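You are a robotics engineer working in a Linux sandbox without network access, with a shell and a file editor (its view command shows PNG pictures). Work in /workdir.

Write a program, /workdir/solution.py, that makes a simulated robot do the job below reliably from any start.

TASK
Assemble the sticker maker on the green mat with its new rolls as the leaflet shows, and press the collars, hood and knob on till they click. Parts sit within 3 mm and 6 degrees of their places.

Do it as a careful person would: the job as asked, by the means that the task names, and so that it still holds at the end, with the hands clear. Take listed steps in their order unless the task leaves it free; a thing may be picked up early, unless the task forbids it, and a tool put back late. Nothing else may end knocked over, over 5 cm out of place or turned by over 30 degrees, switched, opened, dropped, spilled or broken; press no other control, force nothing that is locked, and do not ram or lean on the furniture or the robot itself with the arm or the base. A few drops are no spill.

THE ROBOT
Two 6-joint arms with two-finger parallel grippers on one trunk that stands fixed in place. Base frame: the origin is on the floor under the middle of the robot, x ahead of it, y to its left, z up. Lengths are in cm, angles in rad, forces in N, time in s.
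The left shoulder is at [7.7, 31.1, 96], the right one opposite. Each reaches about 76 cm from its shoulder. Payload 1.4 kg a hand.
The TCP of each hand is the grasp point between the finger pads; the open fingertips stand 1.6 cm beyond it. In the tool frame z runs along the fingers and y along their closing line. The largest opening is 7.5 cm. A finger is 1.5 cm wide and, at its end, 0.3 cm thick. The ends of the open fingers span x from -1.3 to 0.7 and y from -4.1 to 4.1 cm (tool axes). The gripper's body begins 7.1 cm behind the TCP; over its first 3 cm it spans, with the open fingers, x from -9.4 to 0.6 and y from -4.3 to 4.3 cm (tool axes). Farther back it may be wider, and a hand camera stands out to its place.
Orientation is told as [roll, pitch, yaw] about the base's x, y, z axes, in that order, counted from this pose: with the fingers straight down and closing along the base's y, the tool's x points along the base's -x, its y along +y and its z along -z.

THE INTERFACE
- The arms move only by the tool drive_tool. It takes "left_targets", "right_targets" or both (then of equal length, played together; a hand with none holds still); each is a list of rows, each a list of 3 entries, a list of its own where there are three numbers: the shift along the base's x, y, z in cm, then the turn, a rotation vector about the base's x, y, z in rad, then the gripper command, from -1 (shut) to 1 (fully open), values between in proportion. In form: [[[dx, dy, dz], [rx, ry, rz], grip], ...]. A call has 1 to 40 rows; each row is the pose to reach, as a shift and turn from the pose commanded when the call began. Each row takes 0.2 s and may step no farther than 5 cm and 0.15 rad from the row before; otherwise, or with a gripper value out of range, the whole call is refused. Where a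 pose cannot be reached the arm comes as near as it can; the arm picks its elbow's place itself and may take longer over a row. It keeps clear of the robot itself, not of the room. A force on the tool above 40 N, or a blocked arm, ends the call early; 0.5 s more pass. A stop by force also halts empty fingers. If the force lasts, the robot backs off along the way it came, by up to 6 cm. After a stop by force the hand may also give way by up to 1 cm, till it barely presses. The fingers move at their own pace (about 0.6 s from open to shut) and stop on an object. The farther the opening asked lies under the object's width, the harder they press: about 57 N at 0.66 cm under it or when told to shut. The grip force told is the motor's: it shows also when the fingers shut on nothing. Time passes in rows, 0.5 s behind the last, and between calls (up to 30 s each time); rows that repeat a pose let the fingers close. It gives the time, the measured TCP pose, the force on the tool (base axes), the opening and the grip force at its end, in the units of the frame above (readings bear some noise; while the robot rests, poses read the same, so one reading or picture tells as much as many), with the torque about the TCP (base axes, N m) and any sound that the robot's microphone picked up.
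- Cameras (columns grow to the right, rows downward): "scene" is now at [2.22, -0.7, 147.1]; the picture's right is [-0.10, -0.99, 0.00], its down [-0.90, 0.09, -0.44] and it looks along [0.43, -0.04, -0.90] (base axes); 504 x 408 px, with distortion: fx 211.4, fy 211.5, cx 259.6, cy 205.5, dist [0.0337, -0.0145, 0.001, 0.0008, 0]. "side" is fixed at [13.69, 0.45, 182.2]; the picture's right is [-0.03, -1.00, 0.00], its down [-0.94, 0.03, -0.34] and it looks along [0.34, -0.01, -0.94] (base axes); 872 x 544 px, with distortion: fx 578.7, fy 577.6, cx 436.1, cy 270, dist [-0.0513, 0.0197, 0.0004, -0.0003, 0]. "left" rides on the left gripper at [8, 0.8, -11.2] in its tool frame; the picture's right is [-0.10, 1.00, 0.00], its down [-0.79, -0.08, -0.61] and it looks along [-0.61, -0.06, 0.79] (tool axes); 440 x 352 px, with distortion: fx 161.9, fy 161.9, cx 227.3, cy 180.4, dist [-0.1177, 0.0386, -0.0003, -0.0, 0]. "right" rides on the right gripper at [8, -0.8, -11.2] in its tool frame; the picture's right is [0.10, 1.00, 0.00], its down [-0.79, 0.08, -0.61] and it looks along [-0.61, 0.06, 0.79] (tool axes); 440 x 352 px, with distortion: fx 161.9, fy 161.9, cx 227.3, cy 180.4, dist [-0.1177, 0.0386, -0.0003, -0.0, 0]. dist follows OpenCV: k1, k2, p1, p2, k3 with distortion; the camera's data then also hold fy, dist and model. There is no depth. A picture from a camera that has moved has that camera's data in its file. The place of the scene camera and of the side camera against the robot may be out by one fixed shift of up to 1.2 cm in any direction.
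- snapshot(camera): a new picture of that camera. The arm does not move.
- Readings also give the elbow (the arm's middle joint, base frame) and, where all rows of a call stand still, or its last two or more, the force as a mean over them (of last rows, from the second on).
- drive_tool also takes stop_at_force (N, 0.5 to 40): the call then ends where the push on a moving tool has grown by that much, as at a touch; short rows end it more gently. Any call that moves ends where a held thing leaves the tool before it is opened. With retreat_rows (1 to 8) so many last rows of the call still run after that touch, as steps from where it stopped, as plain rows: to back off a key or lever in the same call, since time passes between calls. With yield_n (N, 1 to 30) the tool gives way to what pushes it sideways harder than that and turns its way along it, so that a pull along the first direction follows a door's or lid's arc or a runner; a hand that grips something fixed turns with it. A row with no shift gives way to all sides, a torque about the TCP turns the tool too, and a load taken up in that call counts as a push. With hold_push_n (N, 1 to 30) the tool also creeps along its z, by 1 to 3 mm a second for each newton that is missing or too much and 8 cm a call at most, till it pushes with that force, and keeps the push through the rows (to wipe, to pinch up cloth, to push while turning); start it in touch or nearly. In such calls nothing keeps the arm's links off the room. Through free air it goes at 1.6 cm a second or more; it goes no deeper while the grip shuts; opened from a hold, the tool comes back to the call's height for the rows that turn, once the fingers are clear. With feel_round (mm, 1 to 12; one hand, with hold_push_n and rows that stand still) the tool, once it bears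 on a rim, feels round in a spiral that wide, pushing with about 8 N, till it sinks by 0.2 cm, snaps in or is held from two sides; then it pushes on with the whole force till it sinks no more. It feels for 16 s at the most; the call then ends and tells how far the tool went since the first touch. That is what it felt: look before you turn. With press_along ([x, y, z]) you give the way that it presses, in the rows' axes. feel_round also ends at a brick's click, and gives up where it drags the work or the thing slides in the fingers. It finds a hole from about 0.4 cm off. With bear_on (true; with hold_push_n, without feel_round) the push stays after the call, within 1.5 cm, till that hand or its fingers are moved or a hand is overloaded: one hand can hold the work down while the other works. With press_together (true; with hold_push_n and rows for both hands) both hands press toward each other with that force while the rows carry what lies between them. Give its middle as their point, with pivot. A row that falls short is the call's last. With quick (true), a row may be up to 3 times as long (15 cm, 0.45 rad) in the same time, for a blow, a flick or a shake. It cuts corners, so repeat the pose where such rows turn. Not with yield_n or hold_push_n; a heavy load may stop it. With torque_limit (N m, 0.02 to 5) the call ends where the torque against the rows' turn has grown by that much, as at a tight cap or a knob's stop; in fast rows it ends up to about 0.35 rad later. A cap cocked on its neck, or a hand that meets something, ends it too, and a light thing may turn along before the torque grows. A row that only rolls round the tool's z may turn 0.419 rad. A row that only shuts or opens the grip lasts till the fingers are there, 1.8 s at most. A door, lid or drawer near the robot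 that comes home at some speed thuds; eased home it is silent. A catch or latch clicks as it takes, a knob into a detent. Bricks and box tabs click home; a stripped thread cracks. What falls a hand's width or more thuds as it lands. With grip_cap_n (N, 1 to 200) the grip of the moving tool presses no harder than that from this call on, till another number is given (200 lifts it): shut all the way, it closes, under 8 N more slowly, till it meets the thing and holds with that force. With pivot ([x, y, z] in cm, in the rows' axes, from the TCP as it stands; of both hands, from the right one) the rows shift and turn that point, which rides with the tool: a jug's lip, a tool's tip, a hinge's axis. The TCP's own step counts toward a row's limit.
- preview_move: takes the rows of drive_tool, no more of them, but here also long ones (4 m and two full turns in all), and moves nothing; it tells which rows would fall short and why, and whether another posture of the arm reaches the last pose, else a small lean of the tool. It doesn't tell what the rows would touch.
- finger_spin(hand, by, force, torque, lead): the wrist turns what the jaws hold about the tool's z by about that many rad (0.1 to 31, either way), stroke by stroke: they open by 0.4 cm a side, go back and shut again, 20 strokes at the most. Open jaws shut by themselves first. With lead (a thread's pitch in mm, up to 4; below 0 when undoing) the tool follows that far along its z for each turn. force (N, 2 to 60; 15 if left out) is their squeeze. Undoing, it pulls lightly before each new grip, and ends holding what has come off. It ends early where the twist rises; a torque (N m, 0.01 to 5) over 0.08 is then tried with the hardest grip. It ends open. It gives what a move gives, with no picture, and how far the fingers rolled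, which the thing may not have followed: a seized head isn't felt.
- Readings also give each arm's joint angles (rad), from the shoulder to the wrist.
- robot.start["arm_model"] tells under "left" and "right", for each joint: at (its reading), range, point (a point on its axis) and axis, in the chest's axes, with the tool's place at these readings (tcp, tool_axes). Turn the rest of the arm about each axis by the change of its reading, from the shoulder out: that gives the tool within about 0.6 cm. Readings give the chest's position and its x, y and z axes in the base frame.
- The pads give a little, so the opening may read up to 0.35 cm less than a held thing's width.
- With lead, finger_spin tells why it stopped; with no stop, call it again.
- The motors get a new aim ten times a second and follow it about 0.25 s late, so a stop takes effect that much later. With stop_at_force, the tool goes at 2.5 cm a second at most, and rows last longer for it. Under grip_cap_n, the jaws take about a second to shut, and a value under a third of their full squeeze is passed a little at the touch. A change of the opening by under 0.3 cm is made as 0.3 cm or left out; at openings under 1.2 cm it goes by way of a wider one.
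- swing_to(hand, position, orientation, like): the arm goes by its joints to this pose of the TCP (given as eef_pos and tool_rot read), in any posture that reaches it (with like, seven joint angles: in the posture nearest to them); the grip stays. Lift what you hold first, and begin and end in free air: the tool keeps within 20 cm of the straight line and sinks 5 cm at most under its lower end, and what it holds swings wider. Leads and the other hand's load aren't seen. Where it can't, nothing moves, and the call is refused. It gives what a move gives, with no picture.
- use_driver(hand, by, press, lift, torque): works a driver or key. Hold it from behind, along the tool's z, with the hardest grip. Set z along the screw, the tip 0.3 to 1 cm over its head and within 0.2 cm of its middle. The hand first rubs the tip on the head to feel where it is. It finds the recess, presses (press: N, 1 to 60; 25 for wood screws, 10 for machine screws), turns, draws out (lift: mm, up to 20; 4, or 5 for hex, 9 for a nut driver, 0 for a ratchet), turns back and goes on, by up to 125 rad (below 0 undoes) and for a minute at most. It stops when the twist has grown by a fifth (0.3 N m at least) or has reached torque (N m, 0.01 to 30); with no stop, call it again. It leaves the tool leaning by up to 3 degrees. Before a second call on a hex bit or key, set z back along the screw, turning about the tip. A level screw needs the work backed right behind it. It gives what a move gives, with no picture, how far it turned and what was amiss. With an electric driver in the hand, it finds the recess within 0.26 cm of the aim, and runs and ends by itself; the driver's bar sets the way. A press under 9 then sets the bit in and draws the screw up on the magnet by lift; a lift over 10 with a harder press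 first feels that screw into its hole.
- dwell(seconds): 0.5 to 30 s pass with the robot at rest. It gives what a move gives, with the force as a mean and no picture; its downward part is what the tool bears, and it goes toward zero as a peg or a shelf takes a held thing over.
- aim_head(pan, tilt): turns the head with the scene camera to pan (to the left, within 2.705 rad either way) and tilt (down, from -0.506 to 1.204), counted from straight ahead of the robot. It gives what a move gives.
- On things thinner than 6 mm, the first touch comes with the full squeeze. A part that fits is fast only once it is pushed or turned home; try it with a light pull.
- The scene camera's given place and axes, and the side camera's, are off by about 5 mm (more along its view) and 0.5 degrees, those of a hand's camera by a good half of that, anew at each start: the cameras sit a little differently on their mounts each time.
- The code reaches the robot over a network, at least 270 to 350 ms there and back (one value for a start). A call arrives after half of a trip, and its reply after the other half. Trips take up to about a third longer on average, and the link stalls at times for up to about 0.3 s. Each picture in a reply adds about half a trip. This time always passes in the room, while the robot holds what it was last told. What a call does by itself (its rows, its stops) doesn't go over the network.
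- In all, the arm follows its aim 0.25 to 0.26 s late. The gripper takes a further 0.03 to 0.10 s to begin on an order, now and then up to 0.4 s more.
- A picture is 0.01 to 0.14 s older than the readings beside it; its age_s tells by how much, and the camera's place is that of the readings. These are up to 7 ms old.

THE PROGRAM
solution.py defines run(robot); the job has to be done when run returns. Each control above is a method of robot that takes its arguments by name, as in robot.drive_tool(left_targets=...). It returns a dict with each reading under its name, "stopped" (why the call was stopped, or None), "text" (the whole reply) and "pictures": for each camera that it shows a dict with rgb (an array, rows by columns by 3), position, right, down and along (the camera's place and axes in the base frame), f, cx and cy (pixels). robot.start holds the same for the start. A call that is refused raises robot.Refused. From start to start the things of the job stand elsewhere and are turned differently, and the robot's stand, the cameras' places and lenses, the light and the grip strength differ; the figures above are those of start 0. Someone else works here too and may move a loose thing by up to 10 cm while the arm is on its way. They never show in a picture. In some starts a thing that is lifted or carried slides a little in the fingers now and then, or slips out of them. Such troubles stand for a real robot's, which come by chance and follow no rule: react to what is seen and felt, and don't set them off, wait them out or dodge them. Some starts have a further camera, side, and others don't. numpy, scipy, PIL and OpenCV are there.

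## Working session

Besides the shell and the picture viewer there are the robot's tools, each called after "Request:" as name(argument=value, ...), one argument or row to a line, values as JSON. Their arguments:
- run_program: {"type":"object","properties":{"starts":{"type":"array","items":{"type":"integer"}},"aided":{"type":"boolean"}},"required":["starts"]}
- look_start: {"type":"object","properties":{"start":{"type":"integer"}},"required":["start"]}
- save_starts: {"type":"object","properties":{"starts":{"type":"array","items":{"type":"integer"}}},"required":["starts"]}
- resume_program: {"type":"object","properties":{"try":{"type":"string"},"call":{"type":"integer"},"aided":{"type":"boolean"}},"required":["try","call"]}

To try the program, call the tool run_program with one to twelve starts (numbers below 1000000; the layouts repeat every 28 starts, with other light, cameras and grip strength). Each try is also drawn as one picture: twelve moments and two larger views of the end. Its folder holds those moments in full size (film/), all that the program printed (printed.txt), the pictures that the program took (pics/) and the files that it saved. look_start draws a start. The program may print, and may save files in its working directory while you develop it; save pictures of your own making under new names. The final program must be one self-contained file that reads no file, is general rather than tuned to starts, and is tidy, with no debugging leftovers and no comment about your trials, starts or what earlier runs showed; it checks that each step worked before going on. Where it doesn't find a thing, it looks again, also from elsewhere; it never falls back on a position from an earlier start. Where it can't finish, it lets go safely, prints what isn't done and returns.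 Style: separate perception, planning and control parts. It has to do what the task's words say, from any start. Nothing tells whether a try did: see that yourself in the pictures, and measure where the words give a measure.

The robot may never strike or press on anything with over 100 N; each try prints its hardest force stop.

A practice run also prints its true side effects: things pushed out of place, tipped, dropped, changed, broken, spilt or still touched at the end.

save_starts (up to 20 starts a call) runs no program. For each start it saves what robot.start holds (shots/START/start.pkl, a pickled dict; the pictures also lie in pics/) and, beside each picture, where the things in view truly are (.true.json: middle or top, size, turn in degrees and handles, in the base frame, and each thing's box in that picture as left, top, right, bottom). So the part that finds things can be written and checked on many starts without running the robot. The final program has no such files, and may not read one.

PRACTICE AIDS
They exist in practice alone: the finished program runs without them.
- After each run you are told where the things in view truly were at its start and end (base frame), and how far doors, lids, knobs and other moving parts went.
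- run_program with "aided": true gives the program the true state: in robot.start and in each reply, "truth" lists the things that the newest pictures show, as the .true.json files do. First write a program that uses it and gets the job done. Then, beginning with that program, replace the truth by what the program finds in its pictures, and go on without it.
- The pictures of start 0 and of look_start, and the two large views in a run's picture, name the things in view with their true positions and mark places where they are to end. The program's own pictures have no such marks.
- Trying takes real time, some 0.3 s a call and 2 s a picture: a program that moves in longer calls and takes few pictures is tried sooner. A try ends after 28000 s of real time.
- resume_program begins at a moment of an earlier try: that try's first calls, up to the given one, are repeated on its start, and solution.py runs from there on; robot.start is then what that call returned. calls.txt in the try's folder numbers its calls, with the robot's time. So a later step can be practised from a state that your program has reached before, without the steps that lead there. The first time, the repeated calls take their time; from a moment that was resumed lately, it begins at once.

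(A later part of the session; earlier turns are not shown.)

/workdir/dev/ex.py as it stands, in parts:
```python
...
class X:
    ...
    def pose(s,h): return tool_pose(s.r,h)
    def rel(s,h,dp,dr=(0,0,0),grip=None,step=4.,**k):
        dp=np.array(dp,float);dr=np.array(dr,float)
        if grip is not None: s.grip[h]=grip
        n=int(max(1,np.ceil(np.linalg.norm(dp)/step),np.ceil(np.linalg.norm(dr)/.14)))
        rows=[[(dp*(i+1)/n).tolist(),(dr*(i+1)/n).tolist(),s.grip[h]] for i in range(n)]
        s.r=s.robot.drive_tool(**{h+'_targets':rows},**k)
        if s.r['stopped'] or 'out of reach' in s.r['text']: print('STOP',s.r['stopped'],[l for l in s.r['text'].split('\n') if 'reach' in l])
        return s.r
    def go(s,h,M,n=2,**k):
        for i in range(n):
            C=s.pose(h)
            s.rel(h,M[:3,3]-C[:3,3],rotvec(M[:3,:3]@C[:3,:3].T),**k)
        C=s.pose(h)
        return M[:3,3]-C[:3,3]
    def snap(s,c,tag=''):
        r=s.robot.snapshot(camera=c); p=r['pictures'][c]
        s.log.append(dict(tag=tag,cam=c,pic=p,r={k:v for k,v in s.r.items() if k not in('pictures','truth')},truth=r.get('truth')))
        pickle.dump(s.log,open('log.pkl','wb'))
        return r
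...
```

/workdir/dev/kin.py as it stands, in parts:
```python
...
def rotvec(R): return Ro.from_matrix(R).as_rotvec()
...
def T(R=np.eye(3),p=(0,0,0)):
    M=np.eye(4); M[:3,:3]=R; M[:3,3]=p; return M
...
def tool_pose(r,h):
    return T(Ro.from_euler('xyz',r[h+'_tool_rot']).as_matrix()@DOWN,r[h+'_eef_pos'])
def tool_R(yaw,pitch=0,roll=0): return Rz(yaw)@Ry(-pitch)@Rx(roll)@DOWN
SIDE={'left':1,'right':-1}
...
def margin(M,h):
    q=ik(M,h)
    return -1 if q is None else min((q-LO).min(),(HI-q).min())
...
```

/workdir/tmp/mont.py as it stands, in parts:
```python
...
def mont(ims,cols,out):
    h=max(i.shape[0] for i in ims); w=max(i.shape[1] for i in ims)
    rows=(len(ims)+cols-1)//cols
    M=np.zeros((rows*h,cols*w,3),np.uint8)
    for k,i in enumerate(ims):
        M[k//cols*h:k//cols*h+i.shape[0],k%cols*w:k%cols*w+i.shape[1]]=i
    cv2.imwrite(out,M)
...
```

View /workdir/tmp/a.png

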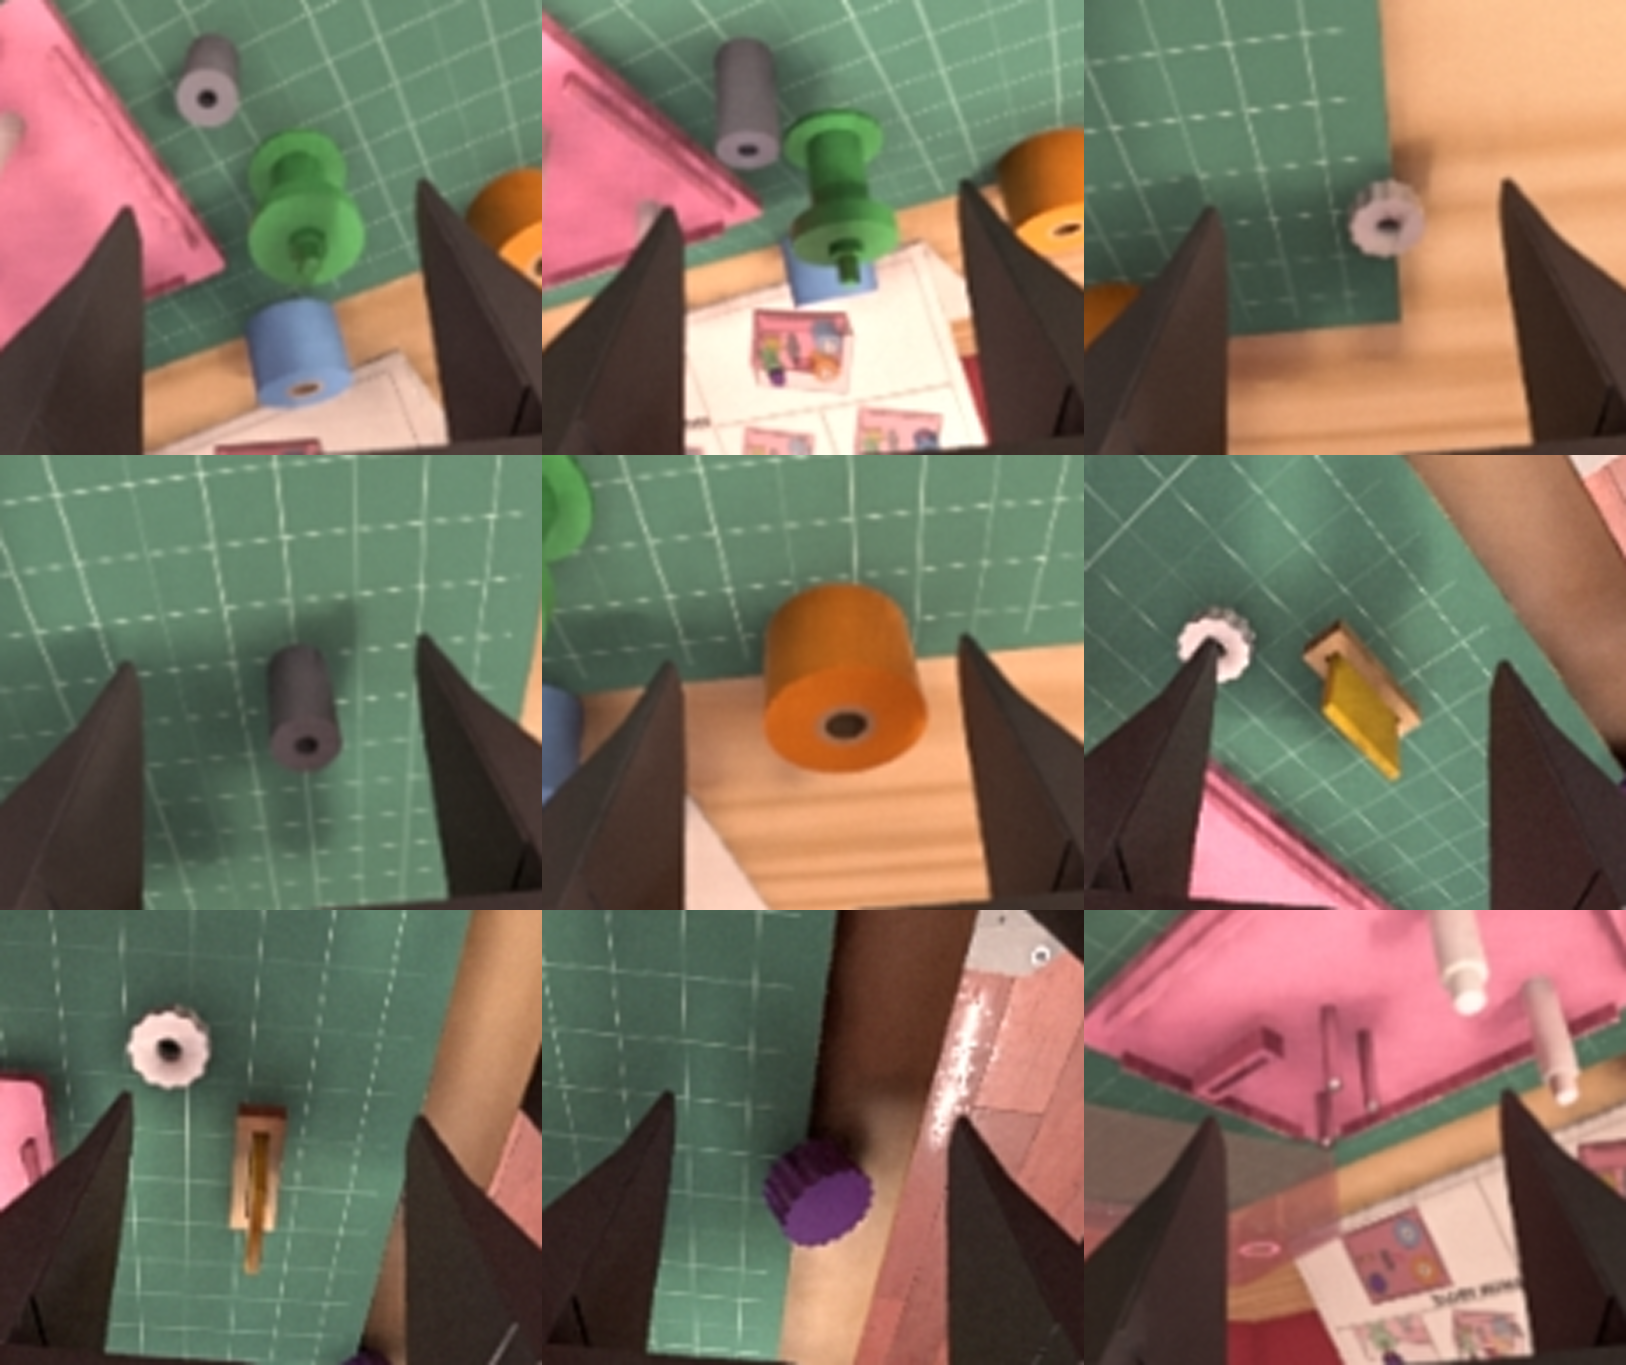

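View /workdir/tmp/b.png

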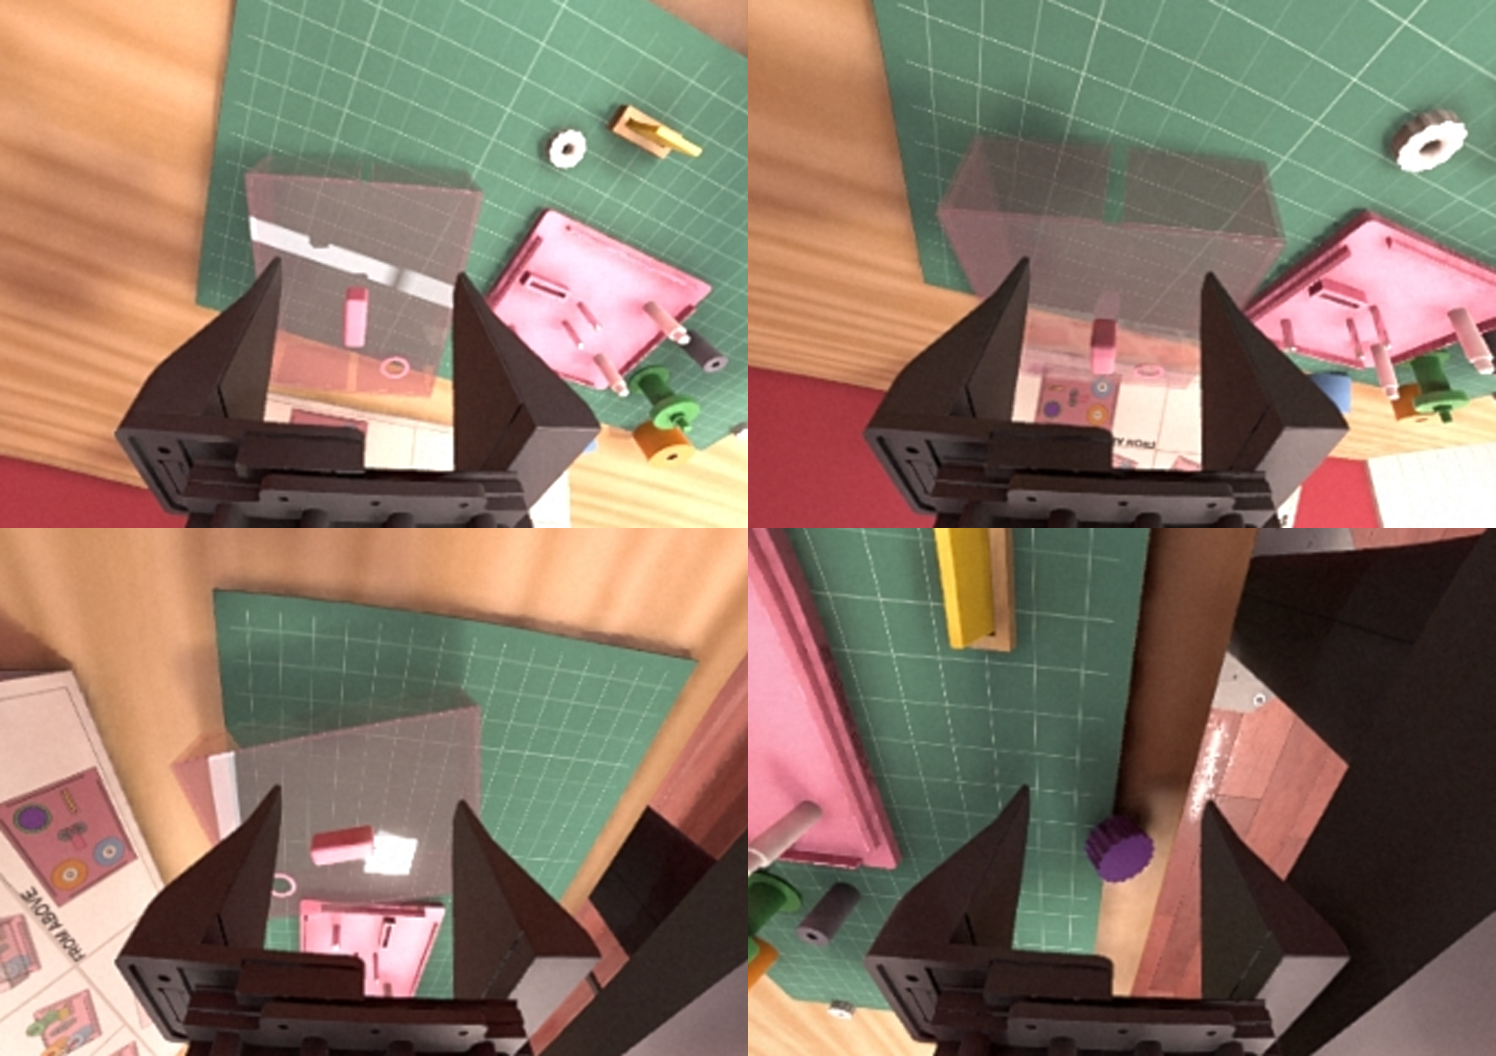

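```bash
cd /workdir/dev; cat > vis.py <<'E'
import numpy as np, cv2
from kin import *
class Cam:
    def __init__(s,p):
        s.rgb=p['rgb']; s.f=np.array([p['f'],p.get('fy',p['f'])]); s.c=np.array([p['cx'],p['cy']]); s.dist=np.array(p.get('dist',np.zeros(5)),float)
        R=np.array([p['right'],p['down'],p['along']],float).T
        u,_,v=np.linalg.svd(R); s.M=T(u@v,p['position']); s.M0=s.M.copy()
        s.h,s.w=s.rgb.shape[:2]
    def proj(s,P,M=None):
        M=s.M if M is None else M
        q=(P-M[:3,3])@M[:3,:3]; z=np.maximum(q[...,2],1e-3)
        x,y=q[...,0]/z,q[...,1]/z; r2=np.minimum(x*x+y*y,6.); k1,k2,p1,p2,k3=s.dist
        g=1+r2*(k1+r2*(k2+r2*k3))
        return np.stack([x*g+2*p1*x*y+p2*(r2+2*x*x),y*g+p1*(r2+2*y*y)+2*p2*x*y],-1)*s.f+s.c
    def rays(s,uv):
        K=np.array([[s.f[0],0,s.c[0]],[0,s.f[1],s.c[1]],[0,0,1]])
        n=cv2.undistortPointsIter(np.asarray(uv,float).reshape(-1,1,2),K,s.dist,None,None,(3,30,1e-7))[:,0]
        return np.c_[n,np.ones(len(n))]
    def plane(s,uv,z):
        d=s.rays(uv)@s.M[:3,:3].T; return s.M[:3,3]+d*((z-s.M[2,3])/d[:,2])[:,None]
    def rect(s,x0,x1,y0,y1,z,res):
        X,Y=np.meshgrid(np.arange(x1,x0,-res),np.arange(y1,y0,-res),indexing='ij')
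        uv=s.proj(np.stack([X,Y,0*X+z],-1)).astype(np.float32)
        return cv2.remap(s.rgb,uv[...,0],uv[...,1],cv2.INTER_CUBIC)
E
cat > t1.py <<'E'
import pickle,sys; sys.path.insert(0,'../tmp')
from vis import *; from mont import mont
ims=[]
for s in (1,21):
    d=pickle.load(open(f'../shots/{s}/start.pkl','rb')); c=Cam(d['pictures']['side'])
    x={1:40,21:50}[s]
    ims.append(c.rect(x-19,x+19,3-36,3+36,74.9,.1)[...,::-1])
L=pickle.load(open('../runs/004_start1/log.pkl','rb'))
for k in (0,3,11,13): ims.append(Cam(L[k]['pic']).rect(21,59,3-36,3+36,74.9,.1)[...,::-1]); print(L[k]['tag'])
mont(ims,2,'../tmp/a.png')
E
python3 t1.py
```

```text
base0
base3
hood
hood3
```

View /workdir/tmp/a.png

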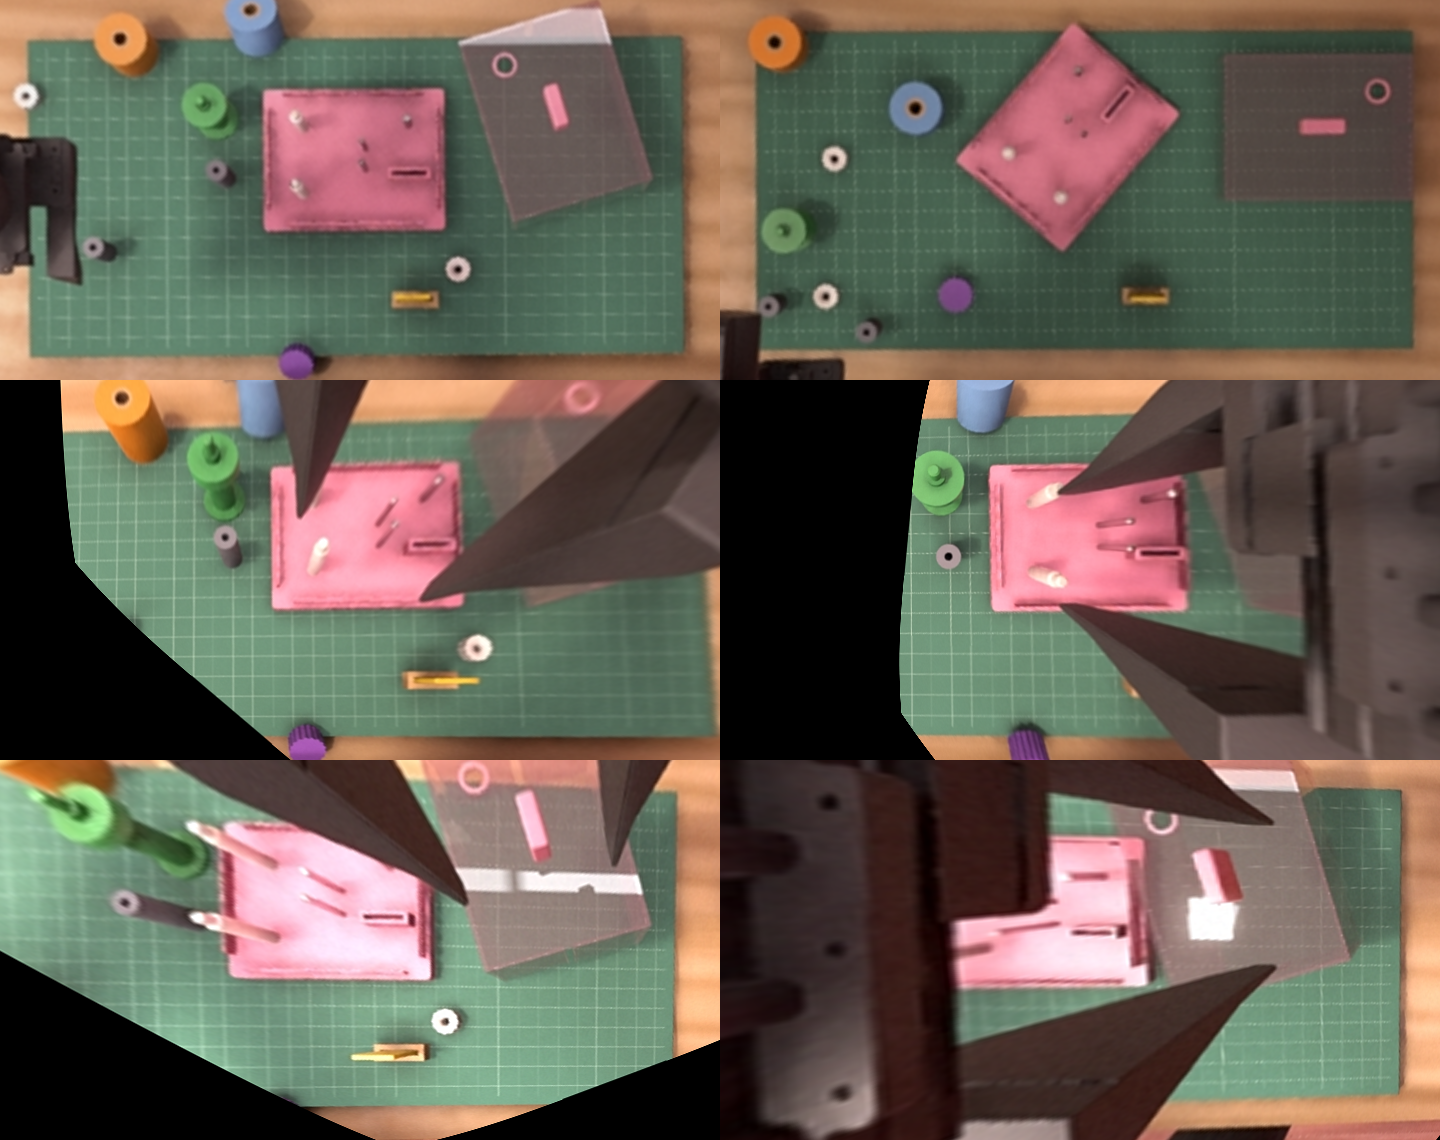

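```bash
cd /workdir/dev; cat > grid.py <<'E'
from vis import *
def sample(img,uv):
    uv=np.asarray(uv,np.float32); sh=uv.shape[:-1]
    x,y=np.clip(uv[...,0].ravel(),0,img.shape[1]-1.001),np.clip(uv[...,1].ravel(),0,img.shape[0]-1.001)
    i,j=y.astype(int),x.astype(int); a,b=y-i,x-j
    if img.ndim==3: a,b=a[:,None],b[:,None]
    return ((img[i,j]*(1-b)+img[i,j+1]*b)*(1-a)+(img[i+1,j]*(1-b)+img[i+1,j+1]*b)*a).reshape(sh+img.shape[2:])
def ridges(cam):
    im=cam.rgb.astype(np.float32)
    med=cv2.medianBlur(cam.rgb,7).astype(np.float32)+4
    r,g,b=med.transpose(2,0,1)
    mat=(g>1.12*r)&(g>1.03*b)&(b>0.88*r)
    mat=cv2.erode(mat.astype(np.uint8),np.ones((5,5)))>0
    y=cv2.GaussianBlur(np.log(im.mean(2)+10),(0,0),.9)
    d=lambda a,i,j: cv2.Sobel(a,cv2.CV_32F,i,j,ksize=1 if i*j==0 else 3)*{1:.5,2:1. if i*j==0 else .25}[i+j]
    gx,gy,xx,yy,xy=d(y,1,0),d(y,0,1),d(y,2,0),d(y,0,2),d(y,1,1)
    lam=(xx+yy)/2-np.hypot((xx-yy)/2,xy)
    a,c=cv2.GaussianBlur(yy-xx,(0,0),1.5),cv2.GaussianBlur(-2*xy,(0,0),1.5)
    th=.5*np.arctan2(c,a); nx,ny=np.cos(th),np.sin(th)
    cur=xx*nx*nx+2*xy*nx*ny+yy*ny*ny
    t=-(gx*nx+gy*ny)/np.minimum(cur,-1e-6)
    ok=mat&(cur<-.02)&(np.abs(t)*np.maximum(abs(nx),abs(ny))<.55)&(cur<.8*lam)
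    ok[:3]=ok[-3:]=0; ok[:,:3]=ok[:,-3:]=0
    v,u=np.nonzero(ok); n=np.c_[nx[ok],ny[ok]]
    return np.c_[u,v]+n*t[ok][:,None],n,-cur[ok]
def register(cam,Mmat,verbose=False):
    uv,n,w=ridges(cam)
    d=cam.rays(uv); d2=cam.rays(uv+n[:,::-1]*[1,-1])
    N=np.cross(d,d2); N/=np.linalg.norm(N,axis=1)[:,None]
    C=inv(Mmat)@cam.M; R=C[:3,:3].copy(); p=C[:3,3].copy()
    for s in (.2,.12,.08,.06,.05,.05):
        Nw=N@R.T; k=(abs(Nw[:,1])<abs(Nw[:,0])).astype(int); e=Nw[np.arange(len(k)),k]
        J=np.cross(Nw,np.eye(3)[k]); W=np.minimum(w,.1)/(1+(e/s)**2)**2
        R=rot(np.linalg.solve(J.T@(J*W[:,None])+1e-3*np.eye(3),-J.T@(W*e)))@R
    D=d@R.T; ax=1-k; down=D[:,2]<-.3*np.linalg.norm(D,axis=1)
    g=D[np.arange(len(k)),ax]/np.maximum(-D[:,2],1e-3)
    W=np.minimum(w,.1)*down*(abs(e)<.12)/(1+(D[:,0]**2+D[:,1]**2)/D[:,2]**2)
    hs=p[2]+np.arange(-2.5,2.5,.05)
    Z=np.array([[np.sum(W[ax==a]*np.exp(1j*np.pi*h*g[ax==a])) for a in (0,1)] for h in hs])
    b=np.argmax(abs(Z).sum(1)); p[2]=hs[b]
    ph=-np.angle(Z[b])/np.pi+OFF
    p[:2]+=(ph-p[:2]+1)%2-1
    for s in (2,1.5,1,.7,.5,.4,.4):
        D=d@R.T; t=-p[2]/np.minimum(D[:,2],-1e-3); X=p+D*t[:,None]
        line=np.round((X[np.arange(len(k)),ax]-OFF[ax])/2)*2+OFF[ax]
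        Q=np.zeros((len(k),3)); Q[np.arange(len(k)),ax]=line; E=np.eye(3)[k]
        m=np.cross(Q-p,E); L=np.linalg.norm(m,axis=1); m/=L[:,None]
        res=(m*D).sum(1)*cam.f[0]
        J=np.c_[np.cross(D,m),np.cross(D,E)/L[:,None]]*cam.f[0]
        W=np.minimum(w,.1)*10*down*(abs(e)<.2)/(1+(res/s)**2)**2
        H=J.T@(J*W[:,None]); x=np.linalg.solve(H+1e-3*np.eye(6),-J.T@(W*res))
        R=rot(x[:3])@R; p+=x[3:]
    inl=(abs(res)<.7)&down
    cam.M=Mmat@T(R,p); cam.X=X[inl]; cam.ax=ax[inl]; cam.uvin=uv[inl]; cam.res=res[inl]
    return inl.sum(),len(uv),np.sqrt(np.mean(res[inl]**2)),np.sqrt(np.diag(np.linalg.inv(H)))*.3
OFF=np.array([0.,1.])
E
cat > t1.py <<'E'
import pickle,sys,time; sys.path.insert(0,'../tmp')
from grid import *; from mont import mont
np.set_printoptions(precision=2,suppress=True,linewidth=170)
L=pickle.load(open('../runs/004_start1/log.pkl','rb'))
Mm=T(np.eye(3),[40,3,74.9]); ims=[]
for k,l in enumerate(L):
    c=Cam(l['pic']); t=time.time(); o=register(c,Mm); t=time.time()-t
    Mt=tool_pose(l['r'],l['cam']); Tt=c.M@inv(c.M0)@Mt
    print('%-7s'%l['tag'],o[0],o[1],'%.2f'%o[2],o[3][3:]*10,'cam',c.M[:3,3]-c.M0[:3,3],'tcp',Tt[:3,3]-Mt[:3,3],'rot',np.degrees(rotvec(Tt[:3,:3]@Mt[:3,:3].T)),'%.2f'%t)
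    if k in (0,3,8,11,13,16): ims.append(c.rect(21,59,3-36,3+36,74.9,.1)[...,::-1])
mont(ims,2,'../tmp/a.png')
E
python3 t1.py
```

```text
base0   3885 4732 0.31 [0.21 0.24 0.1 ] cam [-0.4  -2.18 -0.03] tcp [ 0.01 -2.02  0.13] rot [ 0.98 -2.28 -0.34] 0.07
base1   4396 4652 0.20 [0.09 0.06 0.03] cam [-0.32 -0.45 -0.12] tcp [-0.02 -0.21 -0.06] rot [ 1.54 -1.83 -0.58] 0.06
base2   4743 5351 0.26 [0.09 0.05 0.03] cam [-2.36 -0.48 -0.34] tcp [-2.   -0.24 -0.1 ] rot [ 1.65 -1.89 -0.6 ] 0.06
base3   3255 3564 0.24 [0.07 0.09 0.03] cam [-0.31  1.55  0.3 ] tcp [-0.04  1.8   0.11] rot [ 1.23 -1.83 -0.69] 0.05
base4   2368 2964 0.25 [0.09 0.06 0.07] cam [ 1.65 -0.12  0.12] tcp [1.96 0.12 0.02] rot [ 1.62 -2.01  0.22] 0.05
base5   3121 3293 0.18 [0.06 0.05 0.04] cam [-0.4 -0.2 -0.1] tcp [-0.15  0.03  0.02] rot [ 1.35 -1.75  0.54] 0.05
spool   4979 5221 0.23 [0.11 0.08 0.03] cam [-0.26 -0.49  0.04] tcp [-0.02 -0.22  0.12] rot [ 1.72 -1.37 -0.45] 0.06
spool2  4431 4746 0.21 [0.05 0.04 0.04] cam [-0.43 -0.32 -0.01] tcp [-0.25 -0.08  0.15] rot [ 1.51 -1.44  0.4 ] 0.05
collar  2777 3190 0.24 [0.07 0.06 0.06] cam [-0.21 -0.58  0.09] tcp [-0.1  -0.32  0.17] rot [ 1.71 -0.67 -0.3 ] 0.04
roller  3330 3592 0.24 [0.07 0.05 0.05] cam [-0.22 -0.31 -0.  ] tcp [-0.01 -0.03  0.12] rot [ 1.71 -1.09 -0.39] 0.05
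roll    2703 3215 0.23 [0.08 0.06 0.03] cam [-0.28 -0.45 -0.02] tcp [-0.13 -0.15  0.12] rot [ 1.82 -0.93 -0.03] 0.05
hood    1913 3689 0.35 [0.57 0.18 0.17] cam [-1.79  0.4   0.52] tcp [-2.02  0.5   0.39] rot [ 0.5   1.17 -0.02] 0.05
hood2   2549 2785 0.24 [0.1  0.06 0.05] cam [0.   1.64 0.23] tcp [-0.16  1.28 -0.21] rot [-2.31  1.51 -0.35] 0.04
hood3   1480 1525 0.24 [0.26 0.29 0.17] cam [ 0.68 -1.85  0.64] tcp [ 0.19 -2.37  0.32] rot [-2.64  2.05  0.6 ] 0.04
guide   2734 2852 0.24 [0.12 0.11 0.1 ] cam [ 0.64 -0.48  0.6 ] tcp [ 0.57 -1.07  0.26] rot [-3.17  0.12  0.41] 0.04
guide2  2658 2907 0.24 [0.06 0.09 0.04] cam [ 0.84 -0.43  0.74] tcp [ 0.77 -1.09  0.32] rot [-3.29  0.1   0.39] 0.04
knob    1475 2312 0.34 [0.17 0.18 0.11] cam [-0.85 -0.28  0.92] tcp [-0.95 -1.21  0.2 ] rot [-4.99  0.45  0.14] 0.03
```

View /workdir/tmp/a.png

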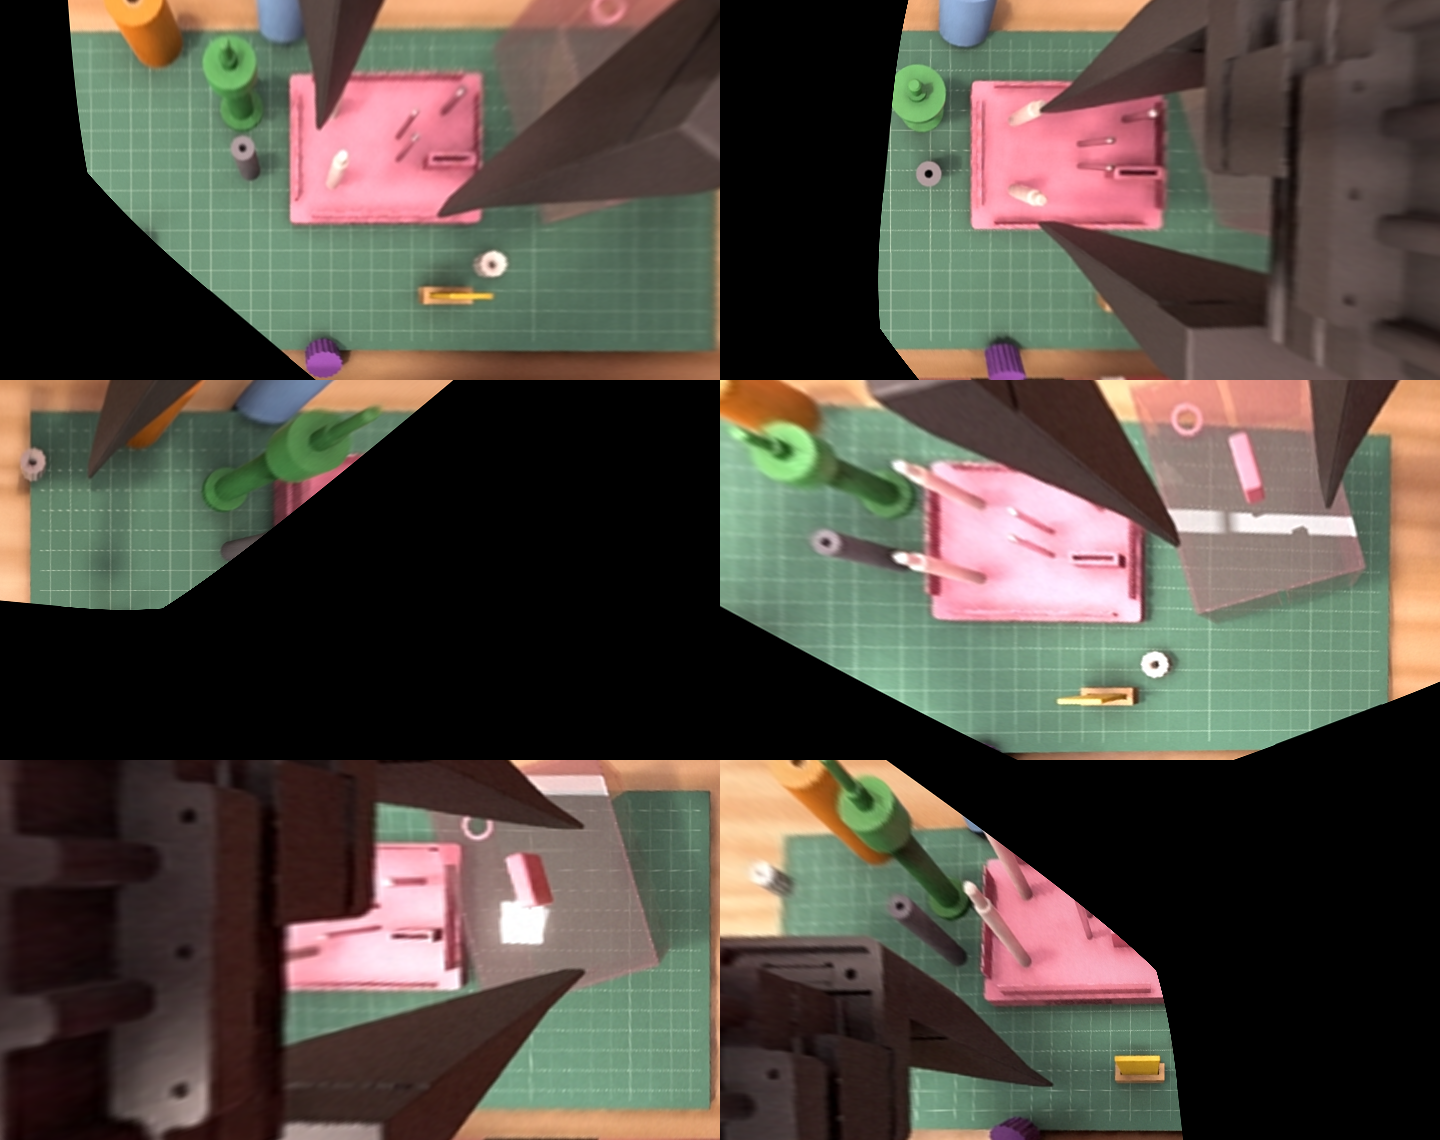

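```bash
cd /workdir/dev; python3 - <<'E'
s=open('grid.py').read()
a=s.index('def register')
s=s[:a]+'''OFF=np.array([0.,1.]); HALF=np.array([16.,33.])
def lock(cam,R,p,d,N,w):
    i=np.arange(len(d)); R=R.copy(); p=p.copy(); w=np.minimum(w,.1)*10
    Nw=N@R.T; k=(abs(Nw[:,1])<abs(Nw[:,0])).astype(int); ax=1-k; e=Nw[i,k]
    D=d@R.T; use=(D[:,2]<-.25*np.linalg.norm(D,axis=1))&(abs(e)<.25)
    G=D[:,:2]/np.maximum(-D[:,2:],1e-3); g=G[i,ax]
    W=w*use/(1+(G**2).sum(1))
    c=np.average(G,0,W); c=G[np.argmin(((G-c)**2).sum(1)+1e3*(W==0))]
    far=np.linalg.norm(G-c,axis=1)*p[2]
    W=W*np.exp(-(far/6)**2)
    hs=p[2]+np.arange(-1.5,1.5,.1)
    Z=np.stack([np.exp(1j*np.pi*hs[:,None]*g[ax==a])@W[ax==a] for a in (0,1)],1)
    b=np.argmax(abs(Z).sum(1)); p[2]=hs[b]
    p[:2]+=(OFF-np.angle(Z[b])/np.pi-p[:2]+1)%2-1
    E=np.eye(3)[k]; prior=np.diag([300,300,300,0,0,1.]); tot=np.zeros(6)
    for s,rho in ((3,5),(2,6),(1.5,8),(1,11),(1,15),(1,22),(.7,40),(.5,99),(.4,99),(.4,99)):
        D=d@R.T; X=p-D*(p[2]/np.minimum(D[:,2],-1e-3))[:,None]
        Q=np.zeros((len(k),3)); Q[i,ax]=np.round((X[i,ax]-OFF[ax])/2)*2+OFF[ax]
        m=np.cross(Q-p,E); L=np.linalg.norm(m,axis=1); m/=L[:,None]
        res=(m*D).sum(1)*cam.f[0]
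        J=np.c_[np.cross(D,m),np.cross(D,E)/L[:,None]]*cam.f[0]
        W=w*use*(far<rho)/(1+(res/s)**2)**2
        H=J.T@(J*W[:,None]); x=np.linalg.solve(H+prior+1e-3*np.eye(6),-J.T@(W*res)-prior@tot); tot+=x
        R=rot(x[:3])@R; p+=x[3:]
    inl=(abs(res)<.7)&use
    return inl.sum()/max(use.sum(),1),R,p,inl.sum(),np.sqrt(np.diag(np.linalg.inv(H+1e-3*np.eye(6))))*.3
def register(cam,Mmat,anchor=np.array([0,0,14.]),sig=.7):
    uv,n,w=ridges(cam)
    d=cam.rays(uv); d2=cam.rays(uv+n[:,::-1]*[1,-1])
    N=np.cross(d,d2); N/=np.linalg.norm(N,axis=1)[:,None]
    C=inv(Mmat)@cam.M; R=C[:3,:3].copy(); a0=C[:3,3]+R@anchor
    for s in (.2,.12,.08,.06,.05,.05):
        Nw=N@R.T; k=(abs(Nw[:,1])<abs(Nw[:,0])).astype(int); e=Nw[np.arange(len(k)),k]
        J=np.cross(Nw,np.eye(3)[k]); W=np.minimum(w,.1)/(1+(e/s)**2)**2
        R=rot(np.linalg.solve(J.T@(J*W[:,None])+1e-3*np.eye(3),-J.T@(W*e)))@R
    best=None
    for R0 in (R,C[:3,:3],Rx(.04)@R,Rx(-.04)@R,Ry(.04)@R,Ry(-.04)@R):
        o=lock(cam,R0,a0-R0@anchor,d,N,w)
        if best is None or o[0]>best[0]: best=o
        if best[0]>.88: break
    frac,R,p,cnt,sd=best
    p[:2]-=np.round((p+R@anchor-a0)[:2]/2)*2
    v,u=np.mgrid[2:cam.h:4,2:cam.w:4]; r,g,b=cv2.medianBlur(cam.rgb,3)[v,u].reshape(-1,3).T+4.
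    D=cam.rays(np.c_[u.ravel(),v.ravel()])@R.T
    green=(g>1.12*r)&(g>1.03*b)&(b>.9*r)&(b>.66*g); wood=(r>1.15*g)&(r<1.65*g)&(g>1.15*b)&(g<1.7*b)&(r>70)
    ok=D[:,2]<-.25*np.linalg.norm(D,axis=1); X=p[:2]-D[:,:2]*(p[2]/np.minimum(D[:,2:],-1e-3))
    cost={}
    for sx in range(-4,5,2):
        for sy in range(-4,5,2):
            o=(abs(X+[sx,sy])-HALF).max(1); sh=np.array([sx,sy])
            cost[sx,sy]=.3*((ok&green&(o>.5)&(o<4)).sum()+(ok&wood&(o<-.5)&(o>-4)).sum())+.5*(((p+R@anchor-a0)[:2]+sh)**2).sum()/sig**2
    o=sorted(cost,key=cost.get); p[:2]+=o[0]
    cam.M=Mmat@T(R,p)
    return frac,cnt,sd,cost[o[1]]-cost[o[0]]
'''
open('grid.py','w').write(s)
E
cat > t1.py <<'E'
import pickle,sys,time; sys.path.insert(0,'../tmp')
from grid import *; from mont import mont
np.set_printoptions(precision=2,suppress=True,linewidth=170)
L=pickle.load(open('../runs/004_start1/log.pkl','rb'))
Mm=T(np.eye(3),[40,3,74.9]); ims=[]; cams=[]
for k,l in enumerate(L):
    c=Cam(l['pic']); t=time.time(); o=register(c,Mm); t=time.time()-t; cams.append(c); c.tag=l['tag']
    Mt=tool_pose(l['r'],l['cam']); Tt=c.M@inv(c.M0)@Mt
    print('%-7s %.2f'%(l['tag'],o[0]),o[1],'%.0f'%o[3],'tcp',Tt[:3,3]-Mt[:3,3],'rot',np.degrees(rotvec(Tt[:3,:3]@Mt[:3,:3].T)),'%.2f'%t)
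pickle.dump(cams,open('cams1.pkl','wb'))
for k in (0,1,2,3,4,11): ims.append(cams[k].rect(35,52,-7,13,75.5,.03)[...,::-1])
mont(ims,3,'../tmp/a.png')
E
python3 t1.py
```

```text
base0   0.98 4118 8 tcp [ 0.07 -0.14  0.01] rot [ 1.48 -2.02 -0.31] 0.06
base1   0.97 4070 9 tcp [-0.02 -0.21 -0.05] rot [ 1.53 -1.85 -0.58] 0.06
base2   0.96 4571 8 tcp [ 0.01 -0.26 -0.12] rot [ 1.79 -1.85 -0.6 ] 0.06
base3   0.95 3027 3 tcp [-0.04 -0.2   0.11] rot [ 1.24 -1.83 -0.69] 0.06
base4   0.98 2623 4 tcp [-0.03  0.13 -0.02] rot [ 1.53 -1.85  0.24] 0.06
base5   0.98 2926 5 tcp [-0.15  0.03  0.02] rot [ 1.35 -1.76  0.54] 0.06
spool   0.98 4725 13 tcp [-0.02 -0.22  0.12] rot [ 1.73 -1.37 -0.45] 0.06
spool2  0.97 4196 8 tcp [-0.25 -0.08  0.15] rot [ 1.51 -1.45  0.4 ] 0.06
collar  0.89 2562 15 tcp [-0.1  -0.32  0.17] rot [ 1.72 -0.68 -0.3 ] 0.05
roller  0.95 3087 37 tcp [-0.01 -0.03  0.12] rot [ 1.71 -1.08 -0.39] 0.05
roll    0.88 2535 33 tcp [-0.13 -0.15  0.11] rot [ 1.85 -0.89 -0.03] 0.05
hood    0.98 3260 37 tcp [ 0.1  -0.65  0.32] rot [-2.54  1.66  0.28] 0.05
hood2   0.96 2404 6 tcp [-0.16 -0.71 -0.21] rot [-2.34  1.53 -0.36] 0.04
hood3   0.98 1339 29 tcp [ 0.19 -0.37  0.33] rot [-2.65  2.03  0.6 ] 0.04
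guide   0.97 2530 1 tcp [ 0.57 -1.07  0.26] rot [-3.17  0.13  0.41] 0.05
guide2  0.93 2506 0 tcp [ 0.77 -1.09  0.32] rot [-3.28  0.1   0.38] 0.05
knob    0.93 1920 1 tcp [0.95 0.65 0.19] rot [-3.53 -0.65  0.27] 0.05
```

View /workdir/tmp/a.png

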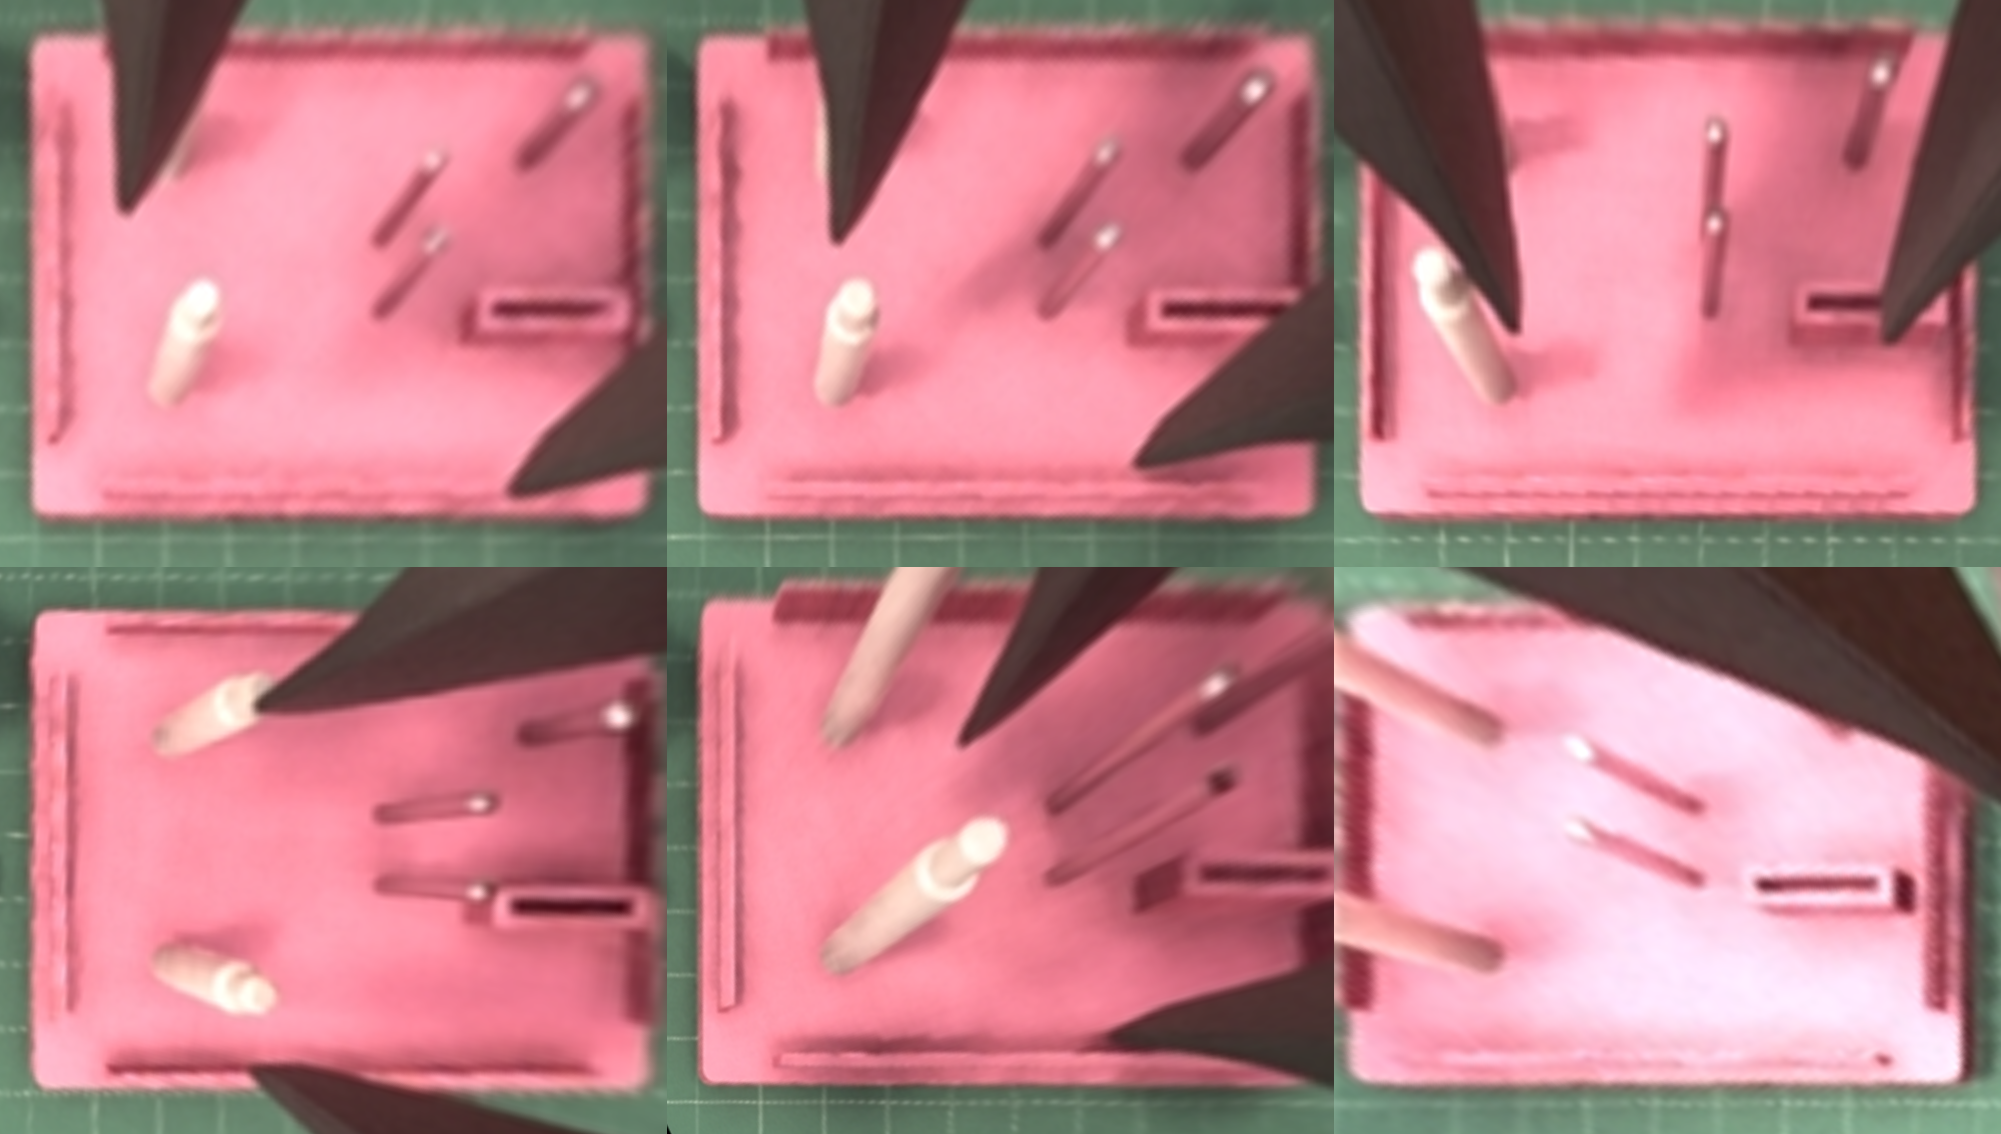

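```bash
cd /workdir; cat > solution.py <<'E'
import sys; sys.path.insert(0,'/workdir/dev')
from ex import *
def run(robot):
    x=X(robot); rad=np.radians
    rng=np.random.default_rng(0)
    mat=[t for t in robot.start['truth'] if 'board' in t['name']][0]['centre']
    x.go('right',T(tool_R(0,0),[28,-42,95]),n=1)
    for h in SIDE:
        s=SIDE[h]
        x.go(h,T(tool_R(0,0),[34,25*s,92]),n=1)
        k=0; P=[]
        while len(P)<22:
            p=np.array([rng.uniform(mat[0]-8,mat[0]+12),s*rng.uniform(-10,32),rng.uniform(86,92)])
            az=np.arctan2(p[1]-30*s,p[0]-6)
            M=T(tool_R(az+rng.uniform(-1.3,1.3),rng.uniform(-.1,.55),rng.uniform(-.2,.2)),p)
            if margin(M,h)>.15: P.append(M)
        P.sort(key=lambda M:-s*M[1,3])
        for M in P:
            x.go(h,M,n=1); x.snap(h,'rand')
        M=T(tool_R(-s*.5,.2),[mat[0],5*s,86])
        x.go(h,M,n=1); x.snap(h,'hys')
        for d in ([.3,0,0],[.3,0,0],[-.1,0,0],[-.1,0,0],[-.2,0,0],[-.2,0,0],[0,.3,0],[0,.3,0],[0,-.1,0],[0,-.2,0],[0,-.3,0],[0,0,1],[0,0,-.3],[0,0,-.7]):
            a=x.pose(h); x.rel(h,d); print(h,d,x.pose(h)[:3,3]-a[:3,3]); x.snap(h,'hys')
        x.go(h,T(tool_R(0,0),[28,42*s,95]),n=1)
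    for yaw in (-70,-40,0,30):
        x.go('left',T(tool_R(rad(yaw),0),[40,7,84]),n=2)
        x.go('right',T(tool_R(rad(80),rad(30)),[37,-12,90]),n=1); x.snap('right','grip'); x.snap('left','gripL')
    x.rel('left',[0,0,0],grip=-1)
    x.snap('right','grip'); x.snap('left','gripL')
    x.rel('left',[0,0,0],grip=-.4)
    x.snap('right','grip'); x.snap('left','gripL')
E
```

```text
(no output)
```

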